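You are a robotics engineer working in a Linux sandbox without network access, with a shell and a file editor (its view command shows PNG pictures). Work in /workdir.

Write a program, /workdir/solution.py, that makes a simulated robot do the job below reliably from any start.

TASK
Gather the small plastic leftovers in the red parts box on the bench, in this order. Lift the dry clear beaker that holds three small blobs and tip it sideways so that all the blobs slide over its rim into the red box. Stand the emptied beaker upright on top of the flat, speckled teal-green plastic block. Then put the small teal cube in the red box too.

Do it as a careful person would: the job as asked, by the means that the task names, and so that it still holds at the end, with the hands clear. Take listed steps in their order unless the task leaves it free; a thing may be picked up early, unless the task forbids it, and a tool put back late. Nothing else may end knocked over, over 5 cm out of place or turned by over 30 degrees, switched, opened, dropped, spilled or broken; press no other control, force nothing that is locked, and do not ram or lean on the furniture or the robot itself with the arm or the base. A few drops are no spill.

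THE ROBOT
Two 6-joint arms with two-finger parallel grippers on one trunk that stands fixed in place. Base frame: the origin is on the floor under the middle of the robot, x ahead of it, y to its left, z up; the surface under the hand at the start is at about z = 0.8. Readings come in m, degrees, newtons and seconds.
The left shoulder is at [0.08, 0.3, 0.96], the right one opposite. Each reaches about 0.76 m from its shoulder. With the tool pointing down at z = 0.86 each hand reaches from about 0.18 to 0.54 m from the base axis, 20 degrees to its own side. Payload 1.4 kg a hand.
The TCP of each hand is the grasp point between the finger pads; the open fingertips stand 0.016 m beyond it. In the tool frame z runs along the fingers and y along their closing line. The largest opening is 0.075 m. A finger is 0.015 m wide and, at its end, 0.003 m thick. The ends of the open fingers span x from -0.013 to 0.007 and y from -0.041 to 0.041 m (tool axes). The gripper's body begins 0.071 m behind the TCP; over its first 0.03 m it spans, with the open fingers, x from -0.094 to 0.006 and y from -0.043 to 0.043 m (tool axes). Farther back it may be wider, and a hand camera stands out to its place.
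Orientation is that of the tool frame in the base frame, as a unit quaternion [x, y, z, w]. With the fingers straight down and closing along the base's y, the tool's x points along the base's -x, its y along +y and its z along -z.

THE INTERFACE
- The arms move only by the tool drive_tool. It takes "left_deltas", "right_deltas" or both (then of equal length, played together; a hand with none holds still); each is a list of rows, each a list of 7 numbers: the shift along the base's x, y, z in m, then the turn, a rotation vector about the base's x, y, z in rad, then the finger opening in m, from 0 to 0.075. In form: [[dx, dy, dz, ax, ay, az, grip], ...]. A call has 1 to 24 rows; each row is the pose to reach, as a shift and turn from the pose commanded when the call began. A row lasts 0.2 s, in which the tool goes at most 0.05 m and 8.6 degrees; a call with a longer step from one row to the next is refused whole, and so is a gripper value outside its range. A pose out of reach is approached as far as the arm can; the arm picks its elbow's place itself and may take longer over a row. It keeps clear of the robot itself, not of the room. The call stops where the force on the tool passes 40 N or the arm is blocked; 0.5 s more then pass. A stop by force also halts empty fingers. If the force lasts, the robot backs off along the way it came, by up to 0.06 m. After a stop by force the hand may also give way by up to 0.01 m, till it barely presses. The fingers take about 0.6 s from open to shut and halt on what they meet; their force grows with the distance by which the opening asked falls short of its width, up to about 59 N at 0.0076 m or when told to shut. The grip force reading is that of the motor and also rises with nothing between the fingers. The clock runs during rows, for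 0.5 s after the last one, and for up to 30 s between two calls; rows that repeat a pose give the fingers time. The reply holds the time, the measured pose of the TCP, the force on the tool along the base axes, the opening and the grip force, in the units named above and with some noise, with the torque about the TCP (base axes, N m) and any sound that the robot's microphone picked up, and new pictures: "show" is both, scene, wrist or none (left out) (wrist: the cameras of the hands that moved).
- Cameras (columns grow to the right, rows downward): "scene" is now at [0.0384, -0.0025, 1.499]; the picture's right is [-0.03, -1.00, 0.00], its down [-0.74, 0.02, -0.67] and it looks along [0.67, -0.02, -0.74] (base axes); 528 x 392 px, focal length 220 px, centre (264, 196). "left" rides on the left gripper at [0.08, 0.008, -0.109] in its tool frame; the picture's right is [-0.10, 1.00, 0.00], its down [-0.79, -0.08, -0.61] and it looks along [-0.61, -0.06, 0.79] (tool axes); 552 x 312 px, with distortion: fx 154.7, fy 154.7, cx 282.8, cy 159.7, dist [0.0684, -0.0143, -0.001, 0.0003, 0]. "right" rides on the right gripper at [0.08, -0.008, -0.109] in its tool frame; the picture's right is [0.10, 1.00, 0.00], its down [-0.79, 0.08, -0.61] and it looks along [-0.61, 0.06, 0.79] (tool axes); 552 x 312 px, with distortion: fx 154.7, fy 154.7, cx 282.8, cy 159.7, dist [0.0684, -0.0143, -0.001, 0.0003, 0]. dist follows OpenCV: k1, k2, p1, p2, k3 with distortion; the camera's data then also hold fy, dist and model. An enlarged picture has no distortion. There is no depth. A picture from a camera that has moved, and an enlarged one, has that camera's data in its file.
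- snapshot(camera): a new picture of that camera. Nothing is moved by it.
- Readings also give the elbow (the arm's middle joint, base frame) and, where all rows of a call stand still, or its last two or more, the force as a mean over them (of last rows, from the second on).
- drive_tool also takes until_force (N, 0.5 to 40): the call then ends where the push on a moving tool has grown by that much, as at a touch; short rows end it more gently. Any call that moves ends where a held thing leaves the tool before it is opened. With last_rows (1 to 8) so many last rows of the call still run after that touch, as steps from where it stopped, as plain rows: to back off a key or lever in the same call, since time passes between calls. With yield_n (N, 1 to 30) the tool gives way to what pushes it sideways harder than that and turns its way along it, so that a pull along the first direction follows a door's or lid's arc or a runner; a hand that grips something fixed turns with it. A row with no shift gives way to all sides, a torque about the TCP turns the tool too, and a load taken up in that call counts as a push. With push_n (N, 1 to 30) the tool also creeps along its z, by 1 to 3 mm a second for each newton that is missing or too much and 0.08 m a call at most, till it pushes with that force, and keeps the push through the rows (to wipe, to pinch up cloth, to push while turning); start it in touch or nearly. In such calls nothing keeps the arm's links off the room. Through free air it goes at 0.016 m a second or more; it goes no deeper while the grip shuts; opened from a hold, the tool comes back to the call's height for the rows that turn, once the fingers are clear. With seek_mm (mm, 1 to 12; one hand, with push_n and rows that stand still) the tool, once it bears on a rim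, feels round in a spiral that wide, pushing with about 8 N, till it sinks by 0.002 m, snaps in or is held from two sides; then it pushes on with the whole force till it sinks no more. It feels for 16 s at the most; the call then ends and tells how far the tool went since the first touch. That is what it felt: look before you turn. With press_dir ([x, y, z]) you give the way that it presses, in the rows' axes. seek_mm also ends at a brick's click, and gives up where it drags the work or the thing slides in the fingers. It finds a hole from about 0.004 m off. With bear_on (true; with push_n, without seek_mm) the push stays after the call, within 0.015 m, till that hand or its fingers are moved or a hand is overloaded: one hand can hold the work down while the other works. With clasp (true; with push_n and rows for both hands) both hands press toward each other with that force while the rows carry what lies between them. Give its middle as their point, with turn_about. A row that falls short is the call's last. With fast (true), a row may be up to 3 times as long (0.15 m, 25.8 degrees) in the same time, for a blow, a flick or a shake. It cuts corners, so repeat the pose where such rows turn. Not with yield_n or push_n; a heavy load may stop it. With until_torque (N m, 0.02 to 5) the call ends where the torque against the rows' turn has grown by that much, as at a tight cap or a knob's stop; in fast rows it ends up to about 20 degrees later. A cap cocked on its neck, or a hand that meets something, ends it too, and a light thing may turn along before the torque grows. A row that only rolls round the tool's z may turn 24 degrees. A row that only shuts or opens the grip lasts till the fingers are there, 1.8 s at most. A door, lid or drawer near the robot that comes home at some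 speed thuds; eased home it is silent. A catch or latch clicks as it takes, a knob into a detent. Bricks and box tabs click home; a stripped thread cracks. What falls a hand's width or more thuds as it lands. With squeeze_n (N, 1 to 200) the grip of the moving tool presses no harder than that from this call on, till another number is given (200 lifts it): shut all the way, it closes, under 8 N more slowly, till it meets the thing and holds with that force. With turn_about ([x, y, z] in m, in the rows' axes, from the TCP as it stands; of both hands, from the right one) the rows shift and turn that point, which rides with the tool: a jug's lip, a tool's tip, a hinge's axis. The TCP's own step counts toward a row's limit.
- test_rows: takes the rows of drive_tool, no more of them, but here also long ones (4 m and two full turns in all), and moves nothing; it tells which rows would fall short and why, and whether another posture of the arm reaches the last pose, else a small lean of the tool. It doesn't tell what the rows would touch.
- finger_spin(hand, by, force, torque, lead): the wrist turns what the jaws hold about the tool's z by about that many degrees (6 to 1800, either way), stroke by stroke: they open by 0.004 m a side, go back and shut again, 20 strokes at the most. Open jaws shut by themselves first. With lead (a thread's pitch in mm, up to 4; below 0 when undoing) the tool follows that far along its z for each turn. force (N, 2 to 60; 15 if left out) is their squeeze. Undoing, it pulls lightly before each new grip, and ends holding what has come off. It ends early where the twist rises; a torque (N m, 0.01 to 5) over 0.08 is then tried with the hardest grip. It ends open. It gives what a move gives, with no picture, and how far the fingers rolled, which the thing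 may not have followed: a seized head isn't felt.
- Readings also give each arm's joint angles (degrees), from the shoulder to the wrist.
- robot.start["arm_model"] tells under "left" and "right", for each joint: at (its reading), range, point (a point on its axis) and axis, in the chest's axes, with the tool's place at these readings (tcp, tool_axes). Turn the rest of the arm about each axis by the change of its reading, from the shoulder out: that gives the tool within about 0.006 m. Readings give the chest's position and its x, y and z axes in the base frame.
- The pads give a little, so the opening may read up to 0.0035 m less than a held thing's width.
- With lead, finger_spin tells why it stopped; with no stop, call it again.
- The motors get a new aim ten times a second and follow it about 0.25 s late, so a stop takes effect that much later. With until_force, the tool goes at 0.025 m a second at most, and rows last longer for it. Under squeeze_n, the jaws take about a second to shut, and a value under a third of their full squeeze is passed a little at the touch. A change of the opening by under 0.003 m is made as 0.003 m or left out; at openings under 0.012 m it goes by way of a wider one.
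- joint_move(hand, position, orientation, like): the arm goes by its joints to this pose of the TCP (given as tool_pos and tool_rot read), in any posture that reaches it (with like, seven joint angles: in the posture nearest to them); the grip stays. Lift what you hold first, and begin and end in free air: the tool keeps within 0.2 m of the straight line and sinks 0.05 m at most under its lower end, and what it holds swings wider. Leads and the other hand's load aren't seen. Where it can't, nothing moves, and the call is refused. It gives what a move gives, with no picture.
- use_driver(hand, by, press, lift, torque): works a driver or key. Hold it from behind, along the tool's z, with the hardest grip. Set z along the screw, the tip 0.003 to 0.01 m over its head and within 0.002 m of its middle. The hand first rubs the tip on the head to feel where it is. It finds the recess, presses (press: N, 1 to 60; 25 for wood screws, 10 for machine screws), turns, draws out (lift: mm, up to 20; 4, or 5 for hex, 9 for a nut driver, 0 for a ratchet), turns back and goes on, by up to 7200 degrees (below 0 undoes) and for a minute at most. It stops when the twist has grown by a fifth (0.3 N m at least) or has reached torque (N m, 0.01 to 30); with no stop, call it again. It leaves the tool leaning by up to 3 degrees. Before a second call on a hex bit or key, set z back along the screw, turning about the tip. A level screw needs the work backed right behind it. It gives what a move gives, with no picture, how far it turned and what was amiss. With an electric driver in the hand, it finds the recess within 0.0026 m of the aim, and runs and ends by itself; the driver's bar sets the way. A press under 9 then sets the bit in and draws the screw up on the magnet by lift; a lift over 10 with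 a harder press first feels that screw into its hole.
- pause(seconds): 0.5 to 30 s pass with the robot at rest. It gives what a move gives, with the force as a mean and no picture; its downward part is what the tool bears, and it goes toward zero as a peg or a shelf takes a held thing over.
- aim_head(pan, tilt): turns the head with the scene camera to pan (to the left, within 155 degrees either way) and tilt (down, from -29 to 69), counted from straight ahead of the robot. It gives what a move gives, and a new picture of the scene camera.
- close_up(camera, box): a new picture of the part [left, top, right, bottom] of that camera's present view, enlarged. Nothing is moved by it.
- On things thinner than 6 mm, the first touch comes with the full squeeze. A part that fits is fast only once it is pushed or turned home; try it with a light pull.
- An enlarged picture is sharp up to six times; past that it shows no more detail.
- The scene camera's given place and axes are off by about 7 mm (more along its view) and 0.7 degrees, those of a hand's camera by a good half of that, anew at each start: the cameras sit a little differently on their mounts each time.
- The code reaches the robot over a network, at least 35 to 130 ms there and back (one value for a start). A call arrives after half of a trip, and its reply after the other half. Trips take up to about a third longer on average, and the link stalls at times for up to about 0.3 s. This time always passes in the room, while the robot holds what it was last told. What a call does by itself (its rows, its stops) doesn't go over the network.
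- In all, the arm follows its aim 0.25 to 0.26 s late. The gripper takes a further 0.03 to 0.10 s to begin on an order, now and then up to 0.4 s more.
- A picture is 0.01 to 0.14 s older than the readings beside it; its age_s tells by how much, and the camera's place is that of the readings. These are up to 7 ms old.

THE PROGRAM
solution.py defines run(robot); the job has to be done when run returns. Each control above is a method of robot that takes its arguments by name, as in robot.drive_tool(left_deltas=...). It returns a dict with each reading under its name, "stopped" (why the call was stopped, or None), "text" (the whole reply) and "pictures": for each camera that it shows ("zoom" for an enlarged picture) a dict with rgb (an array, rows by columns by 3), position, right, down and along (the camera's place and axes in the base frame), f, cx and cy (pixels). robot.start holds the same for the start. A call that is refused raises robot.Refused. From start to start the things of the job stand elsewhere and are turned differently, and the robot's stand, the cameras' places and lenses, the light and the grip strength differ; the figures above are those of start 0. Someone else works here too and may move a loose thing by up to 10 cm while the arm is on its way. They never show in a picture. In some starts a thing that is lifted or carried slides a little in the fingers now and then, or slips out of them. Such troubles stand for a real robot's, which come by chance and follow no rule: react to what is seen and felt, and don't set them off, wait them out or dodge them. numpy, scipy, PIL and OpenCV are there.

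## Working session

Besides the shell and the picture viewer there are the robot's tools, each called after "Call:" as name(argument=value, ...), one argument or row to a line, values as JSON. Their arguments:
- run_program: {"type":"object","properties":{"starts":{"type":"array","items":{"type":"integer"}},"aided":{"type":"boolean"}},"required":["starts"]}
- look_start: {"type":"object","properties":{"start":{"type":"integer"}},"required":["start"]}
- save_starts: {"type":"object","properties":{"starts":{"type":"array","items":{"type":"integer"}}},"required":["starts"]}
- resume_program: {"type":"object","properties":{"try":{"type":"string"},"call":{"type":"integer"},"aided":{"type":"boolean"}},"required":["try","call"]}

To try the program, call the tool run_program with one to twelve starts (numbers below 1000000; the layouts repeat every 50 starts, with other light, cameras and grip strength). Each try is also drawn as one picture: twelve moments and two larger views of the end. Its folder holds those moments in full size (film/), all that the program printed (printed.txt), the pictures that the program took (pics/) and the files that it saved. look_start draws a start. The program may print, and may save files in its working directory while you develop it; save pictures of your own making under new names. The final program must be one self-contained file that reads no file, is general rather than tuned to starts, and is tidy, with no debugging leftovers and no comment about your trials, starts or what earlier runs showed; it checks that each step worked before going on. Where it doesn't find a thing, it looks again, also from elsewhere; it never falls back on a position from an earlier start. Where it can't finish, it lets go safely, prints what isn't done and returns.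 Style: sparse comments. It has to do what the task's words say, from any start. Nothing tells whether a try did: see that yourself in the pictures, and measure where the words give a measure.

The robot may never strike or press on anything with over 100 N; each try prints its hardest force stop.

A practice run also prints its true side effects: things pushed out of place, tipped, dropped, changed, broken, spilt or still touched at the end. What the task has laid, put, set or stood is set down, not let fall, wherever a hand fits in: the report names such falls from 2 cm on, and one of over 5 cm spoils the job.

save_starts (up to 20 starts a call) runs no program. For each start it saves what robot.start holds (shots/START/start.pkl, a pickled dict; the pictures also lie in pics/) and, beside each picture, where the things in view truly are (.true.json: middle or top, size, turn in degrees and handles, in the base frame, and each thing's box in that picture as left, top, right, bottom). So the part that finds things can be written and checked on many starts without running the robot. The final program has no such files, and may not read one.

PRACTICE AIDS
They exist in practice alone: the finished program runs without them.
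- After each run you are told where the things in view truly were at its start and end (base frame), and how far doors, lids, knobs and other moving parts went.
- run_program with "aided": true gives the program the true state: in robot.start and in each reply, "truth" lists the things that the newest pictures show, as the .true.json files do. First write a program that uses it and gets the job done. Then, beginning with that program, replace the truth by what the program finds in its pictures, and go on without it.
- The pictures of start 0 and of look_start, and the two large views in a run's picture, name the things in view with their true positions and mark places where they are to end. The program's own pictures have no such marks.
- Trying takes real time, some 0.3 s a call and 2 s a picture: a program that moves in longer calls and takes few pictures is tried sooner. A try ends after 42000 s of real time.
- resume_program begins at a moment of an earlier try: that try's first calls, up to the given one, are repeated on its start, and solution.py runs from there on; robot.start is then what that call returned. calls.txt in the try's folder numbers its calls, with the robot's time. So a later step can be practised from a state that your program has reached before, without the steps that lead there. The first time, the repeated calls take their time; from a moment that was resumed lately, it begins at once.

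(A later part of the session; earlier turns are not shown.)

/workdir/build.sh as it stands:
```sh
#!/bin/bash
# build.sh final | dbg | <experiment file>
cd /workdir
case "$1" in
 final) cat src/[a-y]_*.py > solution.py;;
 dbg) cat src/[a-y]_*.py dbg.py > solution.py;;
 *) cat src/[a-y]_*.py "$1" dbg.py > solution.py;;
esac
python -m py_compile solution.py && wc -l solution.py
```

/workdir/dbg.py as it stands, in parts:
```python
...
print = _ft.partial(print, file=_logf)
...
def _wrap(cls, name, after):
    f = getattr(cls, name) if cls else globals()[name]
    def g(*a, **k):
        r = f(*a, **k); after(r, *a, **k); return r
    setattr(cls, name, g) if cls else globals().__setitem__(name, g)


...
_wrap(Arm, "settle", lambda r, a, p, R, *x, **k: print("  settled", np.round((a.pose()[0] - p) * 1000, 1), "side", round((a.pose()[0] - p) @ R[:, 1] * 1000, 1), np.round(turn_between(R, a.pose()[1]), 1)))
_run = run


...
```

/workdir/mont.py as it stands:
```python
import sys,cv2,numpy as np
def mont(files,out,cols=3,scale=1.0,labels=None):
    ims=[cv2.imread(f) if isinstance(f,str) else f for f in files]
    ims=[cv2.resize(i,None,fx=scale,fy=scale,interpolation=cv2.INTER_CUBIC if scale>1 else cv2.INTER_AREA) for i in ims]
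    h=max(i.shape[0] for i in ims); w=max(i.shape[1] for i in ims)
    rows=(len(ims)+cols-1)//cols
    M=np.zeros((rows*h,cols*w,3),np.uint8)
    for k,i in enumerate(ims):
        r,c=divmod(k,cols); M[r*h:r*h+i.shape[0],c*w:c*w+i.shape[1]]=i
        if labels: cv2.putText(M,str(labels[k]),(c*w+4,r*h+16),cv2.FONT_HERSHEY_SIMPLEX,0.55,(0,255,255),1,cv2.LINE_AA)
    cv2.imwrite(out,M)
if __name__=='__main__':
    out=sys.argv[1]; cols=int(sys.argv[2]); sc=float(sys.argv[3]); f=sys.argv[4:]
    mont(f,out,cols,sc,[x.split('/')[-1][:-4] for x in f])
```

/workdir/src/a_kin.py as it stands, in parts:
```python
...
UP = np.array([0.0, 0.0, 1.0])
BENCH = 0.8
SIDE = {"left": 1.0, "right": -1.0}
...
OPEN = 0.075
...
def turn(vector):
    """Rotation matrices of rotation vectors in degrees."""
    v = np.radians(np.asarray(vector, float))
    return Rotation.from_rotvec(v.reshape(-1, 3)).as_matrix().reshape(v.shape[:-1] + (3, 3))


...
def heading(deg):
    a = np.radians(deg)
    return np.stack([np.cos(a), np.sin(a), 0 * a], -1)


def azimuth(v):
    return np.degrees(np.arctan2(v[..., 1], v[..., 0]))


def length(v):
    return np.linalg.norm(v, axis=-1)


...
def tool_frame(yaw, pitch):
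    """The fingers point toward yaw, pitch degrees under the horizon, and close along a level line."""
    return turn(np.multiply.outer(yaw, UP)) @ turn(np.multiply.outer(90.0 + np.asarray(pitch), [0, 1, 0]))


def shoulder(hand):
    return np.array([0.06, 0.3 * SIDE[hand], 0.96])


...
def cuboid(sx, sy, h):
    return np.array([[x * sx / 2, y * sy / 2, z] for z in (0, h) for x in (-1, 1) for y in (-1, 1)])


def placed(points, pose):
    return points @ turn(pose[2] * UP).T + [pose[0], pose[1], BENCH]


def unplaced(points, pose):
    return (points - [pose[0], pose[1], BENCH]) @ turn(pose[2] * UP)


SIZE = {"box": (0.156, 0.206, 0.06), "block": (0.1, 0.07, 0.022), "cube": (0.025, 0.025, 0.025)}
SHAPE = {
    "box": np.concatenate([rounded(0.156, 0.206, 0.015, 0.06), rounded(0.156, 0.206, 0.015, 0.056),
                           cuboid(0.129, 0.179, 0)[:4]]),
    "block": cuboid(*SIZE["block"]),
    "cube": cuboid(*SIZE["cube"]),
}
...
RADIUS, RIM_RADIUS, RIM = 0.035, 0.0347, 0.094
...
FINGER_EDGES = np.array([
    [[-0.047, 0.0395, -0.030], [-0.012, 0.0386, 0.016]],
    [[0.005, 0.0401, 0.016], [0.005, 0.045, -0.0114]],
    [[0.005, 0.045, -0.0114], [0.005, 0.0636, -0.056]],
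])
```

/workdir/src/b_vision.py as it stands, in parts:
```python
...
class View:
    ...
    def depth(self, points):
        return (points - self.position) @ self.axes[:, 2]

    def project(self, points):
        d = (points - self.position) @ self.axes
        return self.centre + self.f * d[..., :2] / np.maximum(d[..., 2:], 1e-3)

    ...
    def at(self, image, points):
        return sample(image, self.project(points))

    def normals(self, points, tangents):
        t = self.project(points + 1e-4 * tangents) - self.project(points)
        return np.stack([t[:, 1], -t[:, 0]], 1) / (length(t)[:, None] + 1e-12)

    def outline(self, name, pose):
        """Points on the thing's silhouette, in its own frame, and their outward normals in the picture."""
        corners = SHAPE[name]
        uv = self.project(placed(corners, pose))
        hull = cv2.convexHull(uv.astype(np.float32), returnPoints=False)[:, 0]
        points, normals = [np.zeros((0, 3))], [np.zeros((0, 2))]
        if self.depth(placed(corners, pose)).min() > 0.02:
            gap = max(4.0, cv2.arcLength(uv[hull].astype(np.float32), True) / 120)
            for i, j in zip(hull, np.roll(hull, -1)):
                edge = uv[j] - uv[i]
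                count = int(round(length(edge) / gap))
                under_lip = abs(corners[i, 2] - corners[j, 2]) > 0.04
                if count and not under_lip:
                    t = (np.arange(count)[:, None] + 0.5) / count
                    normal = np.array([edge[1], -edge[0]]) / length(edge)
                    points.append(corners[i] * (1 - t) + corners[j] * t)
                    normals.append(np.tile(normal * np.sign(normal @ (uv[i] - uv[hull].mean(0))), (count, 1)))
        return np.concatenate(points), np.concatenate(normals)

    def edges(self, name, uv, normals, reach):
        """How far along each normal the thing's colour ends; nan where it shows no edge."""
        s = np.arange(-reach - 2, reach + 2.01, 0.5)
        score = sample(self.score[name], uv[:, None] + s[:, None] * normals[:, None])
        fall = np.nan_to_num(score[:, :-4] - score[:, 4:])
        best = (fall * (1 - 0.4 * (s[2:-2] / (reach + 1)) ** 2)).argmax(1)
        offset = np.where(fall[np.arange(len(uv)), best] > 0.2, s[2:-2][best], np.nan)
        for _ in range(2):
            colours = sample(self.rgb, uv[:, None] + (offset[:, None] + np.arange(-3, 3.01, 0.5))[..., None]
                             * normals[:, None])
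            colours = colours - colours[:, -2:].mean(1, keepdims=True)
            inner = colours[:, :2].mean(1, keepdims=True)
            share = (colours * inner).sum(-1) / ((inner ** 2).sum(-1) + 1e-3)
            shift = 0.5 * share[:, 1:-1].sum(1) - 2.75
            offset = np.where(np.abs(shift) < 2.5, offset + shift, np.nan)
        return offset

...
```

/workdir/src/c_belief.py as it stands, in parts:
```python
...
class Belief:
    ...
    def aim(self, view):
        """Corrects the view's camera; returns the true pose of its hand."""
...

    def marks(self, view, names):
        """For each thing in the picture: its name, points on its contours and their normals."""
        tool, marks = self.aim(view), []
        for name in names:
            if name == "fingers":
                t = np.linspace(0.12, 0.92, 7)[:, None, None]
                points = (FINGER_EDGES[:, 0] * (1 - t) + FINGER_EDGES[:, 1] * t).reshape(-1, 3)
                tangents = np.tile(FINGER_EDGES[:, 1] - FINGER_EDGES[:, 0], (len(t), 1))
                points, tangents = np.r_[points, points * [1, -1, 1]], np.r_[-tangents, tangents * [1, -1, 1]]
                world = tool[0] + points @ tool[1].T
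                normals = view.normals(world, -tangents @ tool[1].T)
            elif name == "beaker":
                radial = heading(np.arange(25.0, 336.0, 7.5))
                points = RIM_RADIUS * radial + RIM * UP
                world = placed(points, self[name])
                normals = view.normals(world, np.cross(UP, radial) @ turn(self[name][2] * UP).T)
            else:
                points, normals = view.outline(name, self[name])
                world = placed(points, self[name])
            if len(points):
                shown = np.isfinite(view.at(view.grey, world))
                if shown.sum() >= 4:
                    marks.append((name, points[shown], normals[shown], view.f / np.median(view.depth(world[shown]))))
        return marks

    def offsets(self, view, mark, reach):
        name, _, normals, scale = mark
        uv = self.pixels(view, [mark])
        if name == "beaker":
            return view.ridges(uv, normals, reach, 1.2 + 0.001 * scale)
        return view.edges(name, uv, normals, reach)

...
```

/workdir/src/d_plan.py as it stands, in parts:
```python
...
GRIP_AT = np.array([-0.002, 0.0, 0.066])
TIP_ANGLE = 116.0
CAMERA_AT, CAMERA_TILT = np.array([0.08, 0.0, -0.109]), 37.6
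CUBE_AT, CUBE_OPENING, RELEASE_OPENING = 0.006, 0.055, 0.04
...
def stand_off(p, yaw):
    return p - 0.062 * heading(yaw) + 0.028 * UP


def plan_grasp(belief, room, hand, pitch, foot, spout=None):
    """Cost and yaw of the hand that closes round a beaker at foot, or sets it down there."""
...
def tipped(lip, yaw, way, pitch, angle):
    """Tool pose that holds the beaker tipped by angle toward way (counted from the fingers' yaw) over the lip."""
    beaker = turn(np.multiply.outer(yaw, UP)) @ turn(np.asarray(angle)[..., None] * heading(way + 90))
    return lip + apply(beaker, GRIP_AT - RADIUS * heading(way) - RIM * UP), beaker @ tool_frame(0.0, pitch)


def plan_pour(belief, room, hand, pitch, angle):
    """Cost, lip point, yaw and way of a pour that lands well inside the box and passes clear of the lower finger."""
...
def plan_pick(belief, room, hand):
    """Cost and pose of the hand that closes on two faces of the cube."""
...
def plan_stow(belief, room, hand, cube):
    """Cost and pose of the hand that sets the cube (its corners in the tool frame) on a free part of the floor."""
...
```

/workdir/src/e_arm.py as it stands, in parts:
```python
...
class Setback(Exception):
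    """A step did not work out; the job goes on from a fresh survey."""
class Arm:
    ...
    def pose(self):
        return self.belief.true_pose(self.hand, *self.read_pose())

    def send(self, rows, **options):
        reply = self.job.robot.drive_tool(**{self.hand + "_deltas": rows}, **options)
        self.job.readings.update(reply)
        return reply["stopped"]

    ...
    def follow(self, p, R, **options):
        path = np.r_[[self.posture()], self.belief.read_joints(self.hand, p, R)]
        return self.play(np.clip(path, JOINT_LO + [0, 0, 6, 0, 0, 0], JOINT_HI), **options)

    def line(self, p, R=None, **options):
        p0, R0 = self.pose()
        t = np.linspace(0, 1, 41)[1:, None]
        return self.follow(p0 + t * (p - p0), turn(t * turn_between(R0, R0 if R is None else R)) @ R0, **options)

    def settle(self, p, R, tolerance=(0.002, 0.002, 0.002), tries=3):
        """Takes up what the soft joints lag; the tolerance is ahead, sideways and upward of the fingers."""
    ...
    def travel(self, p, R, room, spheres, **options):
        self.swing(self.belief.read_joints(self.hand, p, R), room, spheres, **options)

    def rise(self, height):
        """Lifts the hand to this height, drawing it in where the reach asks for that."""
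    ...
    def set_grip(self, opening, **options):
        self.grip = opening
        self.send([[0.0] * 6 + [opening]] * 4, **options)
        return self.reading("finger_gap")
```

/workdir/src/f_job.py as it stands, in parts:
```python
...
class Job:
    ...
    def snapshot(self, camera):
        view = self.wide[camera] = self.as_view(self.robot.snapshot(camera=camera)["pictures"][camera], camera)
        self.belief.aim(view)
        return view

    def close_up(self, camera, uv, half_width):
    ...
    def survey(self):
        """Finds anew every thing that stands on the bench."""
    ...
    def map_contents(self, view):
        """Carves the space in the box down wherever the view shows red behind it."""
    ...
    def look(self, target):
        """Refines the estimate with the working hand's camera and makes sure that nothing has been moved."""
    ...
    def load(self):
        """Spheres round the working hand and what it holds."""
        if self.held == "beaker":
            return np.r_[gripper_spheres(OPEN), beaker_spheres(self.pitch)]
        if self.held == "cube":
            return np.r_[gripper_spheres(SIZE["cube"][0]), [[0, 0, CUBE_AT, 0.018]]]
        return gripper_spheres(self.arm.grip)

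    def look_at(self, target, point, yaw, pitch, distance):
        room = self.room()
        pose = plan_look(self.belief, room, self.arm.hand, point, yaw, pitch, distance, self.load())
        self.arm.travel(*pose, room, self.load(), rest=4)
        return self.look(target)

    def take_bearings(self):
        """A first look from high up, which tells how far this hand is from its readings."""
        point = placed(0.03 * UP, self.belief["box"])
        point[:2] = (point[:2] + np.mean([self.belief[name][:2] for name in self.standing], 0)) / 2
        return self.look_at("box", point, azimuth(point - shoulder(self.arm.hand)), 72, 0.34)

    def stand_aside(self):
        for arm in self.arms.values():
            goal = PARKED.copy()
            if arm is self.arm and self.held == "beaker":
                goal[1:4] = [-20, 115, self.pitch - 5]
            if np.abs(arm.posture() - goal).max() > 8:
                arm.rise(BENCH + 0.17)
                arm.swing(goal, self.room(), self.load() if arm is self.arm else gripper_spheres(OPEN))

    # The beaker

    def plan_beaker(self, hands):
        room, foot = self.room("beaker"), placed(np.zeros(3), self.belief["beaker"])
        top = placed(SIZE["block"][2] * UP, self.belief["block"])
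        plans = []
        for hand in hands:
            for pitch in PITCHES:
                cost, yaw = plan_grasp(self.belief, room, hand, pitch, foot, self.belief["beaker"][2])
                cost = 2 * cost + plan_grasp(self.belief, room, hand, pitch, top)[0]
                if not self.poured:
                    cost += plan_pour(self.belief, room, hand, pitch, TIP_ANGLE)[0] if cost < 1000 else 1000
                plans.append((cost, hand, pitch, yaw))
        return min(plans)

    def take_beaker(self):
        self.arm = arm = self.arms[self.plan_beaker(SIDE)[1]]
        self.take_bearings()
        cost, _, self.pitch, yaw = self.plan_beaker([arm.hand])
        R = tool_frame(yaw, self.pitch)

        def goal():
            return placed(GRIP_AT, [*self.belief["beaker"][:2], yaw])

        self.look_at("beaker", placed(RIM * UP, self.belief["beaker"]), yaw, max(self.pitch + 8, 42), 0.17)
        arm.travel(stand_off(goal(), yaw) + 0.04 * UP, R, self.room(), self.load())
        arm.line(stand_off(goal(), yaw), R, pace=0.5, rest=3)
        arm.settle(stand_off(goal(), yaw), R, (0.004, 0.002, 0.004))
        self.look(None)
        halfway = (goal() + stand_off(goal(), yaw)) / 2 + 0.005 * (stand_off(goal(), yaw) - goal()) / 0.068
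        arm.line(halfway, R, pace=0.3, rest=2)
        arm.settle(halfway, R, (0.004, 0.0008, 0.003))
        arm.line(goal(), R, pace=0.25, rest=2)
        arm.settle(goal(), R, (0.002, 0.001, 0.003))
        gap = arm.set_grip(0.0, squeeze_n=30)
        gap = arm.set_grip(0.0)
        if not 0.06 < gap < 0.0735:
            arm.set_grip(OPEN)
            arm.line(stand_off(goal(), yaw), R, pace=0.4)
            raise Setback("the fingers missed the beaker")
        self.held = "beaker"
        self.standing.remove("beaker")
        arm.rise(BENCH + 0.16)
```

View /workdir/v/a.png

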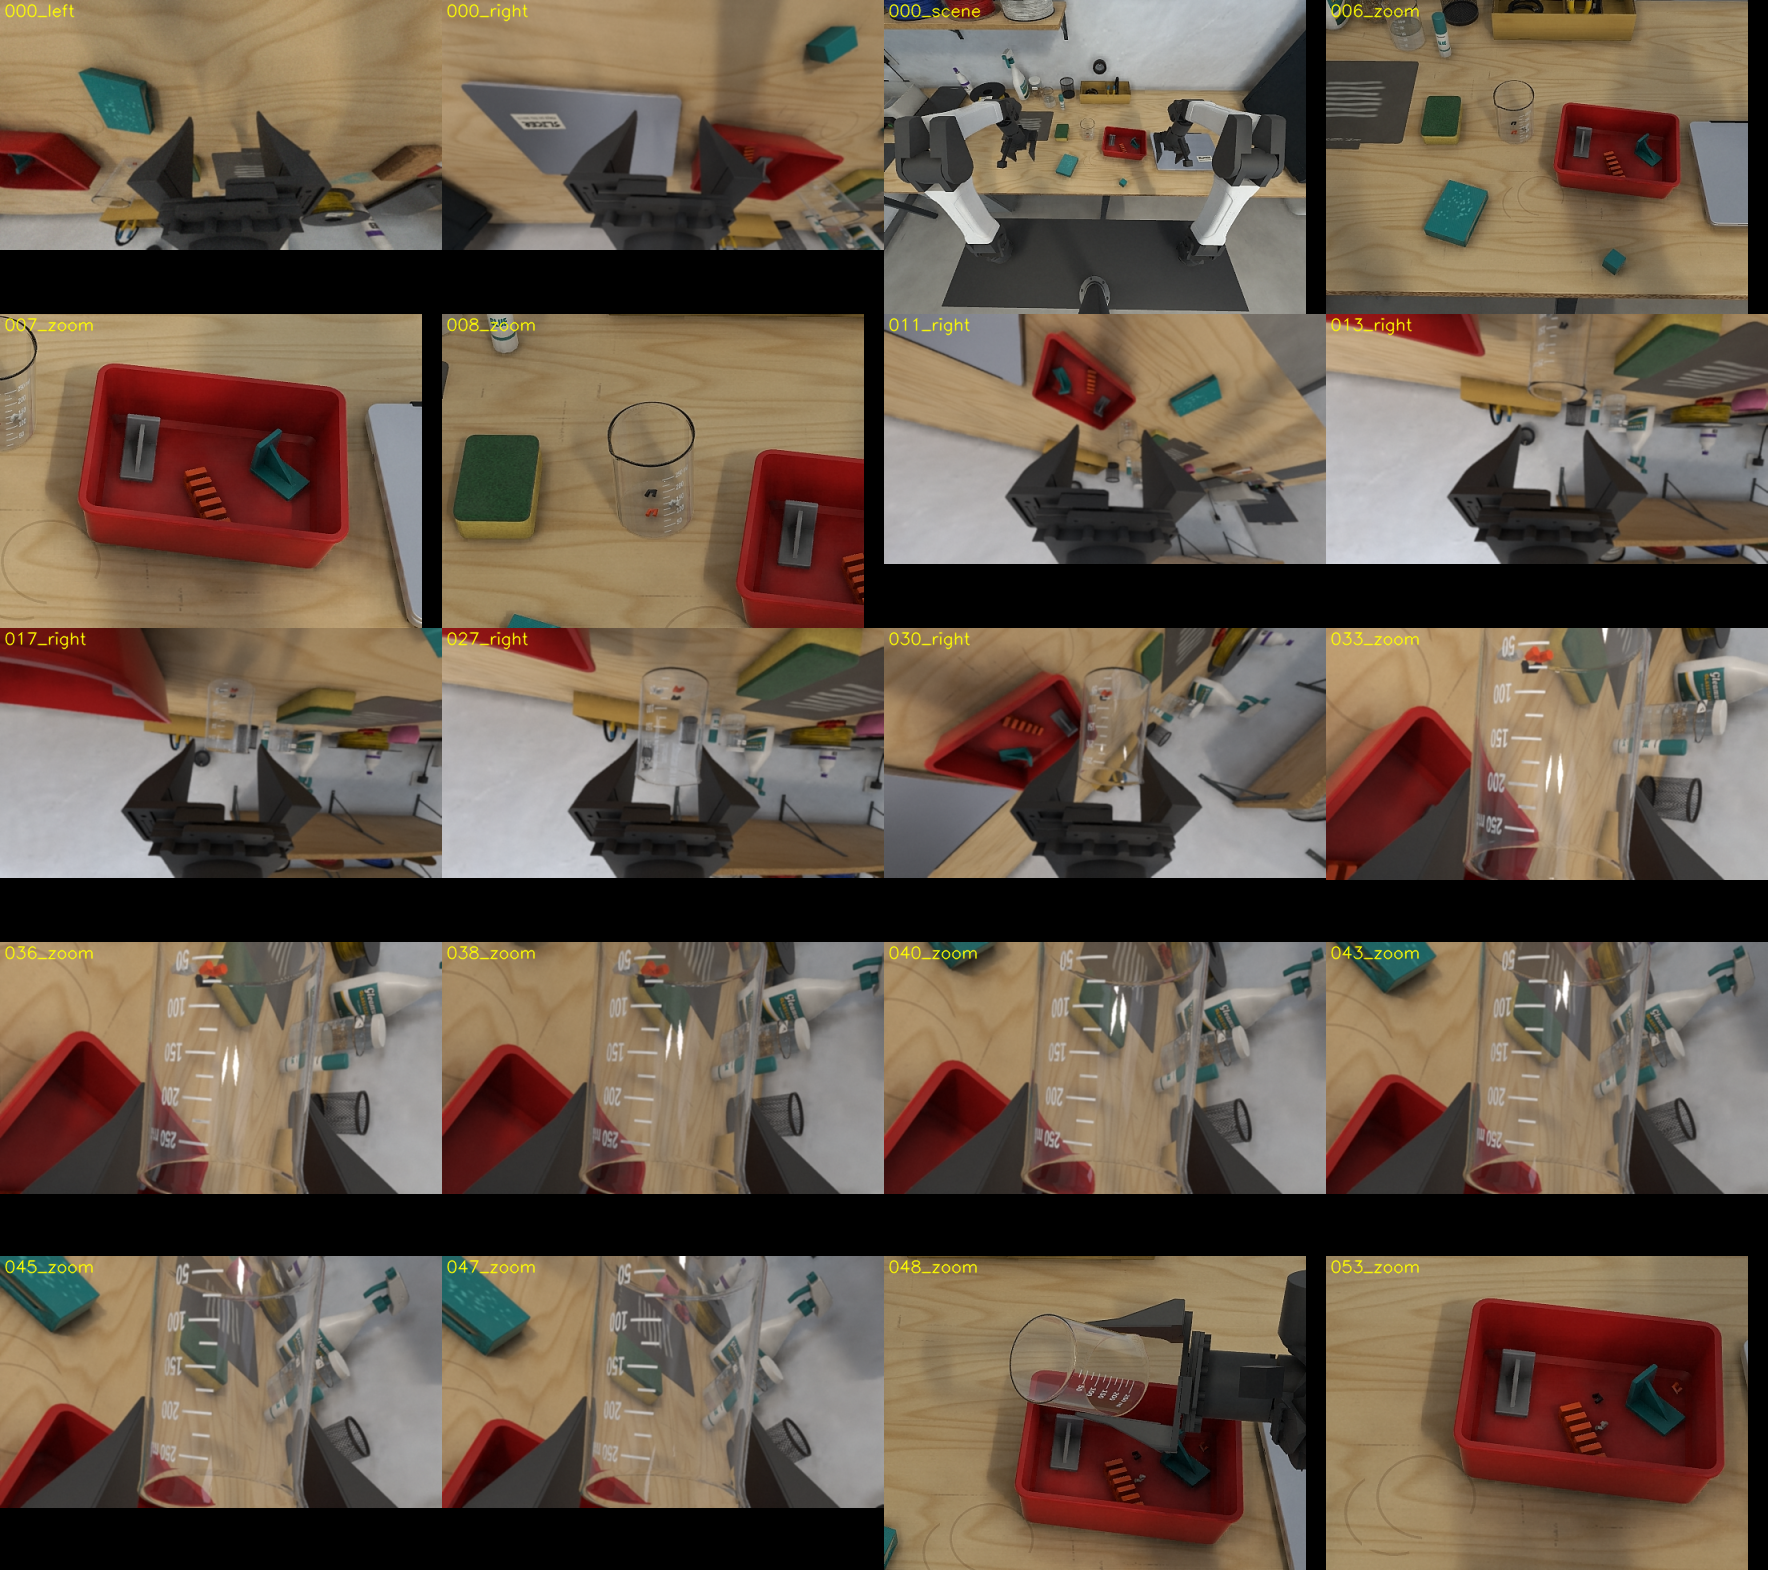

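```bash
cd /workdir && python mont.py v/a.png 4 0.7 $(ls runs/009_start8/pics/*.png | tail -n +7 | grep -v XXX) ; sed -n '/take/p;18,26p' runs/009_start8/log.txt | cut -c1-200
```

```text
#13 t24.2 l n6 d[ -1.7   1.9 -37.8] p[0.5715, 0.1398, 0.8995] q[ 14  27 114 -25  78  -5] F[0.6, -0.6, 2.8] gap 0.075 0.1 
  settled [0.3 0.6 3.9] side 0.7 [ 0.  -0.7 -0.1]
#14 snapshot
  agree {'box': [0.87, 0.06, 87.0], 'cube': [0.62, 0.0, 16.0], 'beaker': [0.31, 0.0, 42.0]} J [ 0.  -0.6  1.  -0.2  1.7 -0.8] L [ 0.1  0.1  0.1 -0.7 -1.9  0.2]
#15 t26.6 l n8 d[ 23.4  -8.1 -16.3] p[0.5924, 0.1322, 0.8806] q[ 14  34 108 -26  77  -4] F[-4.5, -0.1, 1.5] gap 0.075 0.1 
  settled [-2.5  0.5 -2.6] side -0.6 [-0.2  0.2 -0.2]
#16 t29.6 l n12 d[ 34.2 -16.1 -13.7] p[0.6283, 0.1163, 0.8695] q[ 15  42  97 -23  77  -4] F[-4.0, 1.5, 1.6] gap 0.075 0.1 
  settled [1.8 0.1 2.6] side 0.9 [-0.7 -0.3 -0.5]
#17 t31.3 l n4 d[0. 0. 0.] p[0.6287, 0.1155, 0.8698] q[ 15  42  97 -23  78  -4] F[-3.6, 0.8, 1.9] gap 0.068 28.4 
```

View /workdir/v/a.png

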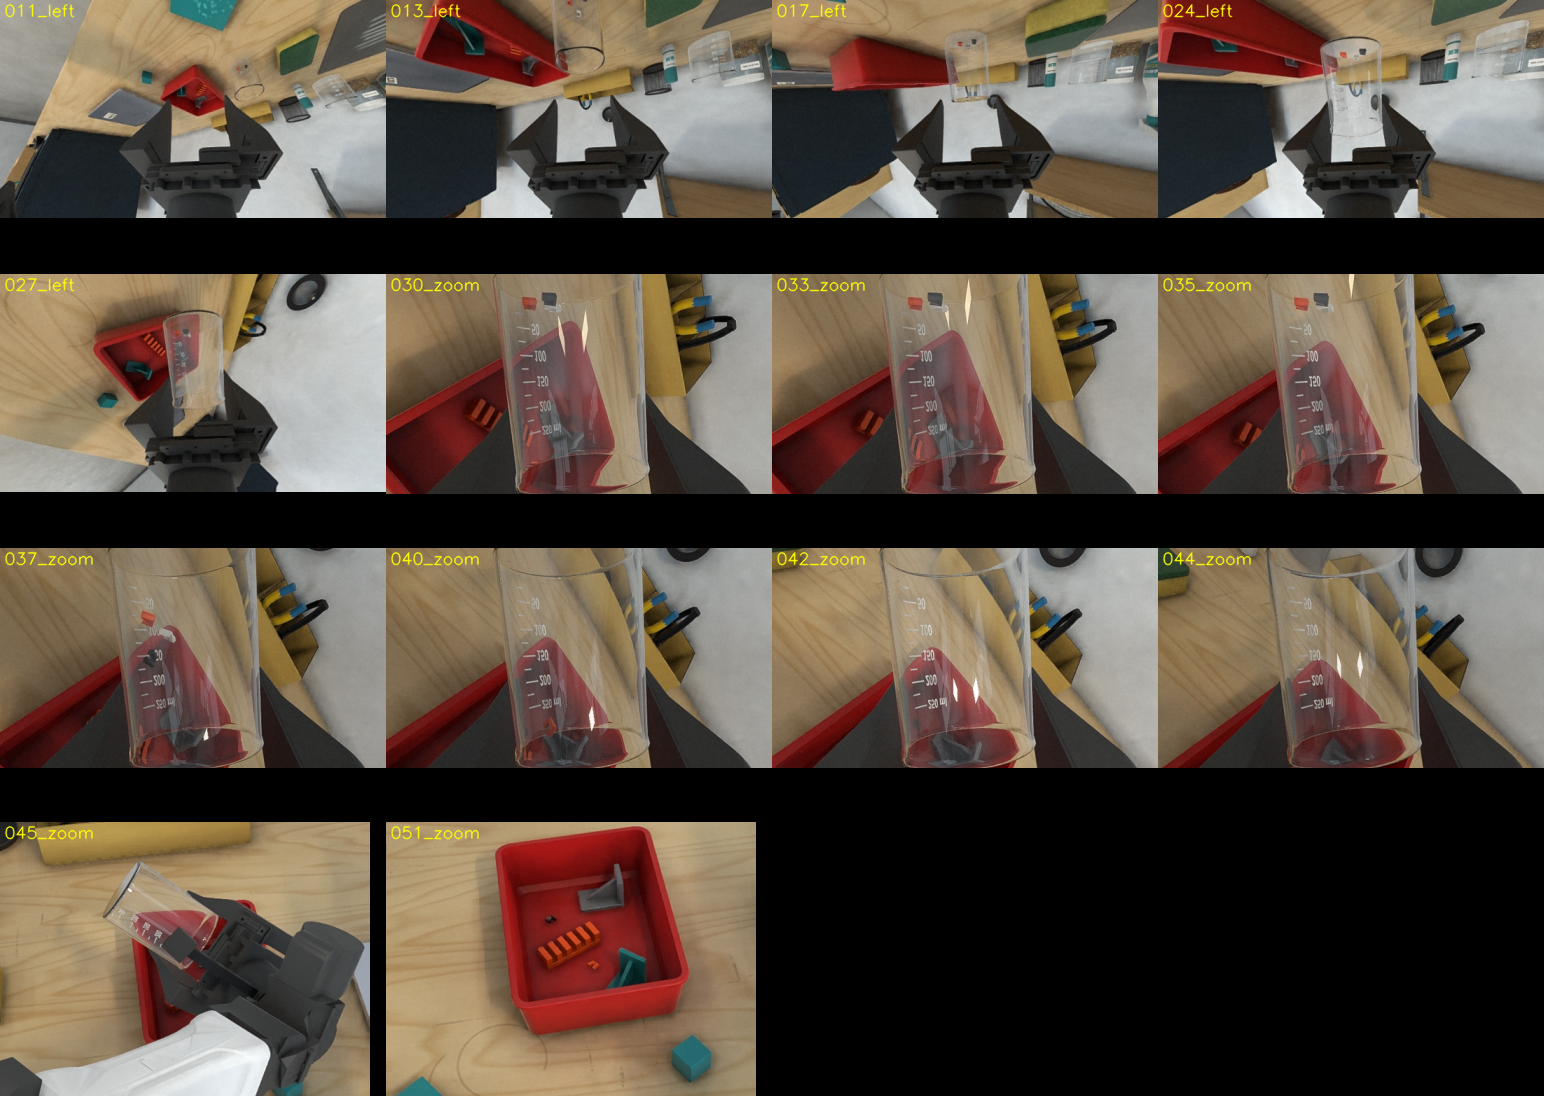

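```bash
cd /workdir && python - <<'E'
s=open('src/b_vision.py').read()
a=s.index('    def outline(self'); b=s.index('    def edges(self')
s=s[:a]+'''    def outline(self, name, pose):
        """Points on the thing's silhouette and the tangents there, in its own frame."""
        corners = SHAPE[name]
        rays = placed(corners, pose) - self.position
        ahead = rays.mean(0) / length(rays.mean(0))
        right = np.cross(ahead, self.axes[:, 1])
        flat = rays @ np.c_[right, np.cross(ahead, right)] / np.maximum(rays @ ahead, 1e-3)[:, None]
        hull = cv2.convexHull(flat.astype(np.float32), returnPoints=False)[:, 0]
        gap = max(4 * length(rays.mean(0)) / self.f, sum(SIZE[name][:2]) / 60)
        points, tangents = [np.zeros((0, 3))], [np.zeros((0, 3))]
        for start, end in zip(corners[hull], corners[np.roll(hull, -1)]):
            count = int(round(length(end - start) / gap))
            under_lip = abs(end[2] - start[2]) > 0.04
            if count and not under_lip:
                points.append(start + (np.arange(count)[:, None] + 0.5) / count * (end - start))
                tangents.append(np.tile(end - start, (count, 1)))
        return np.concatenate(points), np.concatenate(tangents)

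'''+s[b:]
open('src/b_vision.py','w').write(s)
s=open('src/c_belief.py').read()
a=s.index('    def marks(self'); b=s.index('    def offsets(self')
s=s[:a]+'''    def marks(self, view, names):
        """For each thing in the picture: its name, points on its contours, their normals, and pixels per metre."""
        tool, marks = self.aim(view), []
        for name in names:
            if name == "fingers":
                t = np.linspace(0.12, 0.92, 7)[:, None, None]
                points = (FINGER_EDGES[:, 0] * (1 - t) + FINGER_EDGES[:, 1] * t).reshape(-1, 3)
                tangents = np.tile(FINGER_EDGES[:, 1] - FINGER_EDGES[:, 0], (len(t), 1))
                points, tangents = np.r_[points, points * [1, -1, 1]], np.r_[tangents, tangents * [-1, 1, -1]]
                origin, R = tool
            else:
                origin, R = placed(np.zeros(3), self[name]), turn(self[name][2] * UP)
                if name == "beaker":
                    radial = heading(np.arange(25.0, 336.0, 7.5))
                    points, tangents = RIM_RADIUS * radial + RIM * UP, np.cross(UP, radial)
                    if view.position[2] - BENCH - RIM < 0.4 * length((view.position - origin)[:2]):
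                        continue
                else:
                    points, tangents = view.outline(name, self[name])
            world = origin + points @ R.T
            shown = np.isfinite(view.at(view.grey, world)) & (view.depth(world) > 0.03) if len(world) else []
            if np.sum(shown) >= 4:
                marks.append((name, points[shown], view.normals(world[shown], tangents[shown] @ R.T),
                              view.f / np.median(view.depth(world[shown]))))
        return marks

'''+s[b:]
open('src/c_belief.py','w').write(s)
E
export OMP_NUM_THREADS=1 OPENBLAS_NUM_THREADS=1; python t5.py 2>&1 | cut -c1-200 | head -12
```

```text
{'scene': array([1.0156, 0.9945, 0.99  ]), 'left': array([1.0045, 1.002 , 0.9935]), 'right': array([0.9881, 1.0096, 1.0023])}
box [(0.98, array([  0.53 ,  -0.138, 170.   ]))]
block [(0.92, array([  0.42 ,   0.134, 160.   ]))]
cube [(0.86, array([ 0.331, -0.12 , 55.   ]))]
[(np.float32(0.39), array([0.604, 0.042]), np.float64(116.25))]
1.015852928161621
{'box': array([ 0.8, -2.5, -0. ]), 'block': array([ 3.6, -2.4, -0.5]), 'cube': array([ 2.8, -1.4,  1.2]), 'beaker': array([   4.1,   -3.9, -127. ])}
{'box': array([-1.8, -2.2, -0.1]), 'block': array([ 1. , -1.5, -0.6]), 'cube': array([ 0.1, -1.3,  1.2]), 'beaker': array([ 1.6, -3.4,  5. ])} [-0.0936  0.4218  0.0256  0.0017  0.0004  0.0023]
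left 0.21 {'box': ((0.98), (0.0), (41.0)), 'block': ((1.0), (0.0), (30.0)), 'cube': ((1.0), (0.0), (12.0)), 'beaker': ((0.26), (0.0), (42.0)), 'fingers': ((0.83), (0.0), (42.0))} [-0.  -2.2  1.  -3.1 
left 0.18 {'box': ((0.98), (0.0), (48.0)), 'block': ((0.96), (0.0), (25.0)), 'beaker': ((0.26), (0.0), (42.0)), 'fingers': ((1.0), (0.0), (42.0))} [ 0.5 -1.9  0.7 -3.2 -0.4  1.6] [-0.  -0.   0.  -1.5 
left 0.14 {'box': ((0.98), (0.0), (65.0)), 'cube': ((1.0), (0.0), (18.0)), 'beaker': ((0.67), (0.0), (42.0)), 'fingers': ((0.74), (0.0), (42.0))} [ 0.5 -0.8  0.3 -3.8 -0.6  1.4] [-0.1 -0.  -0.1 -1.2 -
left 0.16 {'box': ((1.0), (0.0), (47.0)), 'block': ((0.7), (0.0), (27.0)), 'cube': ((1.0), (0.0), (12.0)), 'beaker': ((0.55), (0.0), (42.0)), 'fingers': ((0.88), (0.0), (42.0))} [ 0.5 -0.7  0.2 -3.9 -
```

```bash
cd /workdir && python - <<'E'
s=open('src/f_job.py').read()
s=s.replace('''yaw, max(self.pitch + 8, 42), 0.17)''','''yaw, 58, 0.17)''')
s=s.replace('''        self.look(None)
        halfway''','''        view = self.look(None)
        self.close_up(arm.hand, view.project(goal() - 0.02 * UP), 100)
        halfway''')
s=s.replace('''        gap = arm.set_grip(0.0, squeeze_n=30)
        gap = arm.set_grip(0.0)
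''','''        self.close_up(arm.hand, view.project(view.tool[0] - 0.015 * UP), 130)
        gap = arm.set_grip(0.0, squeeze_n=30)
''')
s=s.replace('''        arm.rise(BENCH + 0.16)
''','''        arm.rise(BENCH + 0.17)
        self.close_up(arm.hand, view.project(view.tool[0] - 0.015 * UP), 130)

    def pour(self):
        arm = self.arm
        for height in (0.045, 0.0):
            room = self.room()
            _, lip, yaw, way = plan_pour(self.belief, room, arm.hand, self.pitch, TIP_ANGLE)
            arm.travel(*tipped(lip + 0.045 * UP, yaw, way, self.pitch, 55.0), room, self.load(), rest=3)
            self.look("box")
            break
        angles = np.linspace(55.0, 92.0, 20)
        arm.follow(*tipped(lip + np.outer(np.interp(angles, [55, 88], [0.045, 0]), UP), yaw, way, self.pitch, angles),
                   pace=0.6)
        arm.settle(*tipped(lip, yaw, way, self.pitch, 92.0), (0.005, 0.005, 0.005))
        angles = np.linspace(93.0, TIP_ANGLE, 30)
        arm.follow(*tipped(lip, yaw, way, self.pitch, angles), pace=0.25, rest=5)
        self.close_up(arm.hand, np.array([282.0, 110.0]), 130)
        angles = np.linspace(TIP_ANGLE, 55.0, 30)[1:]
        arm.follow(*tipped(lip + np.outer(np.interp(angles, [55, 100], [0.045, 0]), UP), yaw, way, self.pitch, angles),
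                   pace=0.8)
        self.poured = True

    def set_down(self, depth):
        """Lowers the hand until what it holds is borne, which shows as the hand staying behind its command."""
        arm = self.arm
        for step in (depth + 0.02, 0.012, 0.012):
            before = arm.pose()[0]
            stopped = arm.line(before - step * UP, pace=0.12, rest=2, until_force=25, may_stop=True)
            if stopped or step - (before - arm.pose()[0])[2] > 0.008:
                return
        raise Setback(f"the {self.held} did not come to rest")

    def stand_beaker(self):
        arm = self.arm

        def top():
            return placed(SIZE["block"][2] * UP, self.belief["block"])

        _, yaw = plan_grasp(self.belief, self.room(), arm.hand, self.pitch, top())
        self.look_at("block", top(), yaw, 50, 0.22)
        _, yaw = plan_grasp(self.belief, self.room(), arm.hand, self.pitch, top())
        R, goal = tool_frame(yaw, self.pitch), top() + turn(yaw * UP) @ GRIP_AT
        arm.travel(goal + 0.07 * UP, R, self.room(), self.load())
        self.close_up(arm.hand, np.array([282.0, 110.0]), 130)
        arm.line(goal + 0.02 * UP, R, pace=0.4, rest=2)
        arm.settle(goal + 0.02 * UP, R, (0.003, 0.003, 0.008))
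        self.set_down(arm.pose()[0][2] - goal[2])
        self.release(OPEN)
        self.stood = True
        p = arm.pose()[0]
        arm.line(p - 0.03 * heading(yaw) + 0.006 * UP, pace=0.2)
        arm.line(stand_off(p, yaw) - 0.015 * heading(yaw), pace=0.4)
        arm.rise(BENCH + 0.2)

    def release(self, opening):
        self.held = None
        self.arm.set_grip(opening)

    # The cube

    def take_cube(self):
        room = self.room("cube")
        upright = cuboid(*SIZE["cube"]) - 0.0125 * UP + CUBE_AT * UP
        costs = {hand: plan_pick(self.belief, room, hand)[0] + plan_stow(self.belief, room, hand, upright)[0]
                 for hand in SIDE}
        self.arm = arm = self.arms[min(costs, key=costs.get)]
        if arm.grip != OPEN:
            arm.set_grip(OPEN)
        self.map_contents(self.take_bearings())
        _, p, R = plan_pick(self.belief, self.room("cube"), arm.hand)
        self.look_at("cube", p, azimuth(np.cross(R[:, 1], UP)), 75, 0.22)
        _, p, R = plan_pick(self.belief, self.room("cube"), arm.hand)
        offset = p - placed(np.zeros(3), self.belief["cube"])
        arm.grip = CUBE_OPENING
        arm.travel(p + 0.075 * UP, R, self.room(), self.load())
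        arm.line(p + 0.04 * UP, R, pace=0.4, rest=3)
        self.look("cube")
        p = placed(np.zeros(3), self.belief["cube"]) + offset
        arm.settle(p + 0.035 * UP, R, (0.003, 0.003, 0.01))
        arm.line(p + 0.002 * UP, R, pace=0.2, rest=2)
        arm.settle(p, R, (0.003, 0.004, 0.0025))
        p, R = arm.pose()
        corners = (placed(SHAPE["cube"], self.belief["cube"]) - p) @ R
        self.cube = corners - [0, corners[:, 1].mean(), 0]
        if not 0.018 < arm.set_grip(0.0, squeeze_n=25) < 0.032:
            arm.set_grip(CUBE_OPENING)
            raise Setback("the fingers missed the cube")
        self.held = "cube"
        self.standing.remove("cube")
        arm.rise(BENCH + 0.13)

    def stow_cube(self):
        arm = self.arm
        middle = placed(0.01 * UP, self.belief["box"])
        self.map_contents(self.look_at("box", middle, azimuth(middle - shoulder(arm.hand)), 84, 0.24))
        cost, p, R = plan_stow(self.belief, self.room(), arm.hand, self.cube)
        print("stow", cost, unplaced(p, self.belief["box"]), R[:, 2])
        arm.travel(p + 0.085 * UP, R, self.room(), self.load(), rest=3)
        before = placed(np.zeros(3), self.belief["box"])
        self.look("box")
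        p = p + placed(np.zeros(3), self.belief["box"]) - before
        arm.line(p + 0.045 * UP, R, pace=0.4, rest=2)
        arm.settle(p + 0.045 * UP, R, (0.002, 0.002, 0.01))
        arm.line(p + 0.012 * UP, R, pace=0.25, rest=2)
        arm.settle(p + 0.012 * UP, R, (0.002, 0.002, 0.005))
        arm.line(p - 0.004 * UP, R, pace=0.15, rest=2)
        self.release(RELEASE_OPENING)
        arm.line(p + 0.085 * UP, R, pace=0.4, rest=2)
        self.snapshot(arm.hand)
        self.stowed = True

    def work(self):
        for _ in range(6):
            try:
                self.stand_aside()
                self.survey()
                if not self.stood:
                    if self.held is None:
                        self.take_beaker()
                    if not self.poured:
                        self.pour()
                    self.stand_beaker()
                elif not self.stowed:
                    if self.held is None:
                        self.take_cube()
                    self.stow_cube()
                else:
                    return
            except Setback as setback:
                print(f"Setback: {setback}")


def run(robot):
    Job(robot).work()
''')
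open('src/f_job.py','w').write(s)
s=open('src/e_arm.py').read()
s=s.replace("self.send([[0.0] * 6 + [opening]] * 4, **options)","self.send([[0.0] * 6 + [opening]] * 5, **options)")
open('src/e_arm.py','w').write(s)
s=open('src/d_plan.py').read()
s=s.replace("TIP_ANGLE = 116.0","TIP_ANGLE = 120.0")
open('src/d_plan.py','w').write(s)
s=open('dbg.py').read()
s=s.replace('''_run = run
''','''_wrap(None, "plan_pour", lambda r, *a: None)
for _n in ("take_beaker", "pour", "stand_beaker", "take_cube", "stow_cube"):
    def _mk(n):
        f = getattr(Job, n)
        def g(*a, **k):
            print("==", n); return f(*a, **k)
        setattr(Job, n, g)
    _mk(_n)
_run = run
''')
open('dbg.py','w').write(s)
E
./build.sh dbg
```

```text
1179 solution.py
```

Call:
run_program(
  starts=[0,10,18],
  aided=true,
)

```text
start 0: the program ran to its end; ended at 148 s after 79 calls; force stops 0; side effects: none; picture: runs/010_start0/film.png
truly, at the start (base frame, m): lab beaker middle [0.48, 0.078, 0.847], turned 28.0 degrees; red parts box middle [0.564, -0.099, 0.83], turned 88.0 degrees; printed block middle [0.425, 0.205, 0.811], turned -90.0 degrees; test cube middle [0.409, -0.16, 0.812], turned 172.0 degrees; laptop lid middle [0.454, -0.436, 0.813], turned to -0.0 degrees (shut 0.0, open 125.0); laptop middle [0.454, -0.436, 0.805], turned -90.0 degrees; sponge middle [0.56, 0.18, 0.816]; printed bracket middle [0.503, -0.117, 0.821], turned 138.0 degrees; used print sheet middle [0.618, 0.375, 0.801], turned -90.0 degrees; cable comb middle [0.565, -0.079, 0.811], turned 113.0 degrees; printed bracket middle [0.623, -0.121, 0.821], turned 88.0 degrees; printed pot middle [0.655, 0.54, 0.822], turned -90.0 degrees; glue stick middle [0.76, 0.2,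 0.848], turned -90.0 degrees; beaker of water middle [0.8, 0.285, 0.847], turned -90.0 degrees
truly, at the end (base frame, m): lab beaker middle [0.44, 0.221, 0.869], turned 40.0 degrees; red parts box middle [0.564, -0.1, 0.83], turned 88.0 degrees; purge blob middle [0.639, -0.058, 0.805], turned -108.0 degrees; purge blob middle [0.59, -0.127, 0.805], turned -10.0 degrees; purge blob middle [0.627, -0.089, 0.805], turned 158.0 degrees; printed block middle [0.425, 0.205, 0.811], turned -90.0 degrees; test cube middle [0.517, -0.073, 0.815], turned -174.0 degrees; laptop lid middle [0.454, -0.436, 0.813], turned to -0.0 degrees (shut 0.0, open 125.0); laptop middle [0.454, -0.436, 0.805], turned -90.0 degrees; used print sheet middle [0.618, 0.375, 0.801], turned -90.0 degrees; sponge middle [0.56, 0.18, 0.816]; printed pot middle [0.655, 0.54, 0.822], turned -90.0 degrees; printed bracket middle [0.503, -0.117, 0.821], turned 138.0 degrees
truly, parts that move: laptop lid turns from 0 (shut) to 125 (open) degrees: -0 at the start, -0 to -0 on the way, -0 at the end; pliers handle turns from 0 (shut) to 28 (open) degrees: 0 at the start, 0 to 0 on the way, 0 at the end

start 10: the program ran to its end; ended at 83 s after 65 calls; force stops 0; side effects: beaker is still touched; purge was dropped, not set down; purge was dropped, not set down; picture: runs/010_start10/film.png
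truly, at the start (base frame, m): lab beaker middle [0.703, 0.119, 0.847], turned -152.0 degrees; red parts box middle [0.673, -0.088, 0.83], turned -47.0 degrees; printed block middle [0.447, 0.085, 0.811], turned -33.0 degrees; test cube middle [0.345, 0.028, 0.812], turned -69.0 degrees; laptop lid middle [0.554, -0.386, 0.813], turned to -0.0 degrees (shut 0.0, open 125.0); laptop middle [0.554, -0.386, 0.805], turned -90.0 degrees; sponge middle [0.66, 0.23, 0.816]; printed bracket middle [0.615, -0.114, 0.821], turned -47.0 degrees; used print sheet middle [0.718, 0.425, 0.801], turned -90.0 degrees; cable comb middle [0.687, -0.103, 0.811], turned -22.0 degrees; printed bracket middle [0.703, -0.032, 0.821], turned 3.0 degrees
truly, at the end (base frame, m): lab beaker middle [0.504, 0.059, 0.996], turned -158.0 degrees; red parts box middle [0.673, -0.088, 0.83], turned -47.0 degrees; purge blob middle [0.569, 0.018, 0.802], turned -2.0 degrees; purge blob middle [0.695, -0.129, 0.805], turned 131.0 degrees; printed block middle [0.447, 0.085, 0.811], turned -33.0 degrees; test cube middle [0.345, 0.028, 0.812], turned -69.0 degrees; printed bracket middle [0.615, -0.114, 0.821], turned -47.0 degrees; printed bracket middle [0.703, -0.032, 0.821], turned 3.0 degrees; sponge middle [0.66, 0.23, 0.816]; cable comb middle [0.687, -0.103, 0.811], turned -22.0 degrees; laptop lid middle [0.554, -0.386, 0.813], turned to -0.0 degrees (shut 0.0, open 125.0); laptop middle [0.554, -0.386, 0.805], turned -90.0 degrees; glue stick middle [0.86, 0.25, 0.848], turned -90.0 degrees; pliers handle middle [0.917, -0.019, 0.876], turned to 0.0 degrees (shut 0.0, open 28.0); small pliers middle [0.917, -0.041, 0.86], turned -90.0 degrees
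truly, parts that move: laptop lid turns from 0 (shut) to 125 (open) degrees: -0 at the start, -0 to -0 on the way, -0 at the end; pliers handle turns from 0 (shut) to 28 (open) degrees: 0 at the start, 0 to 0 on the way, 0 at the end

start 18: the program ran to its end; ended at 123 s after 71 calls; force stops 0; side effects: none; picture: runs/010_start18/film.png
truly, at the start (base frame, m): lab beaker middle [0.653, -0.02, 0.847], turned 5.0 degrees; red parts box middle [0.643, -0.21, 0.83], turned -179.0 degrees; printed block middle [0.489, 0.156, 0.811], turned -100.0 degrees; test cube middle [0.341, -0.174, 0.812], turned 35.0 degrees; laptop lid middle [0.504, -0.486, 0.813], turned to -0.0 degrees (shut 0.0, open 125.0); laptop middle [0.504, -0.486, 0.805], turned -90.0 degrees; cable comb middle [0.623, -0.21, 0.811], turned -154.0 degrees; sponge middle [0.61, 0.13, 0.816]; printed bracket middle [0.664, -0.27, 0.821], turned -129.0 degrees; used print sheet middle [0.668, 0.325, 0.801], turned -90.0 degrees; printed bracket middle [0.662, -0.15, 0.821], turned -179.0 degrees; printed pot middle [0.705, 0.49, 0.822], turned -90.0 degrees; sanding block middle [0.61, 0.665, 0.815], turned 0.0 degrees; printed gear middle [0.778, 0.485, 0.81], turned -90.0 degrees; glue stick middle [0.81, 0.15, 0.848], turned -90.0 degrees
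truly, at the end (base frame, m): lab beaker middle [0.502, 0.167, 0.869], turned 27.0 degrees; red parts box middle [0.644, -0.21, 0.83], turned -179.0 degrees; purge blob middle [0.673, -0.292, 0.808], turned 54.0 degrees; purge blob middle [0.645, -0.238, 0.805], turned -54.0 degrees; purge blob middle [0.676, -0.175, 0.805], turned -37.0 degrees; printed block middle [0.489, 0.156, 0.811], turned -100.0 degrees; test cube middle [0.688, -0.21, 0.815], turned -6.0 degrees; laptop lid middle [0.504, -0.486, 0.813], turned to -0.0 degrees (shut 0.0, open 125.0); laptop middle [0.504, -0.486, 0.805], turned -90.0 degrees; cable comb middle [0.624, -0.21, 0.811], turned -154.0 degrees; printed bracket middle [0.665, -0.27, 0.821], turned -129.0 degrees
truly, parts that move: laptop lid turns from 0 (shut) to 125 (open) degrees: -0 at the start, -0 to -0 on the way, -0 at the end; pliers handle turns from 0 (shut) to 28 (open) degrees: 0 at the start, 0 to 0 on the way, 0 at the end
```

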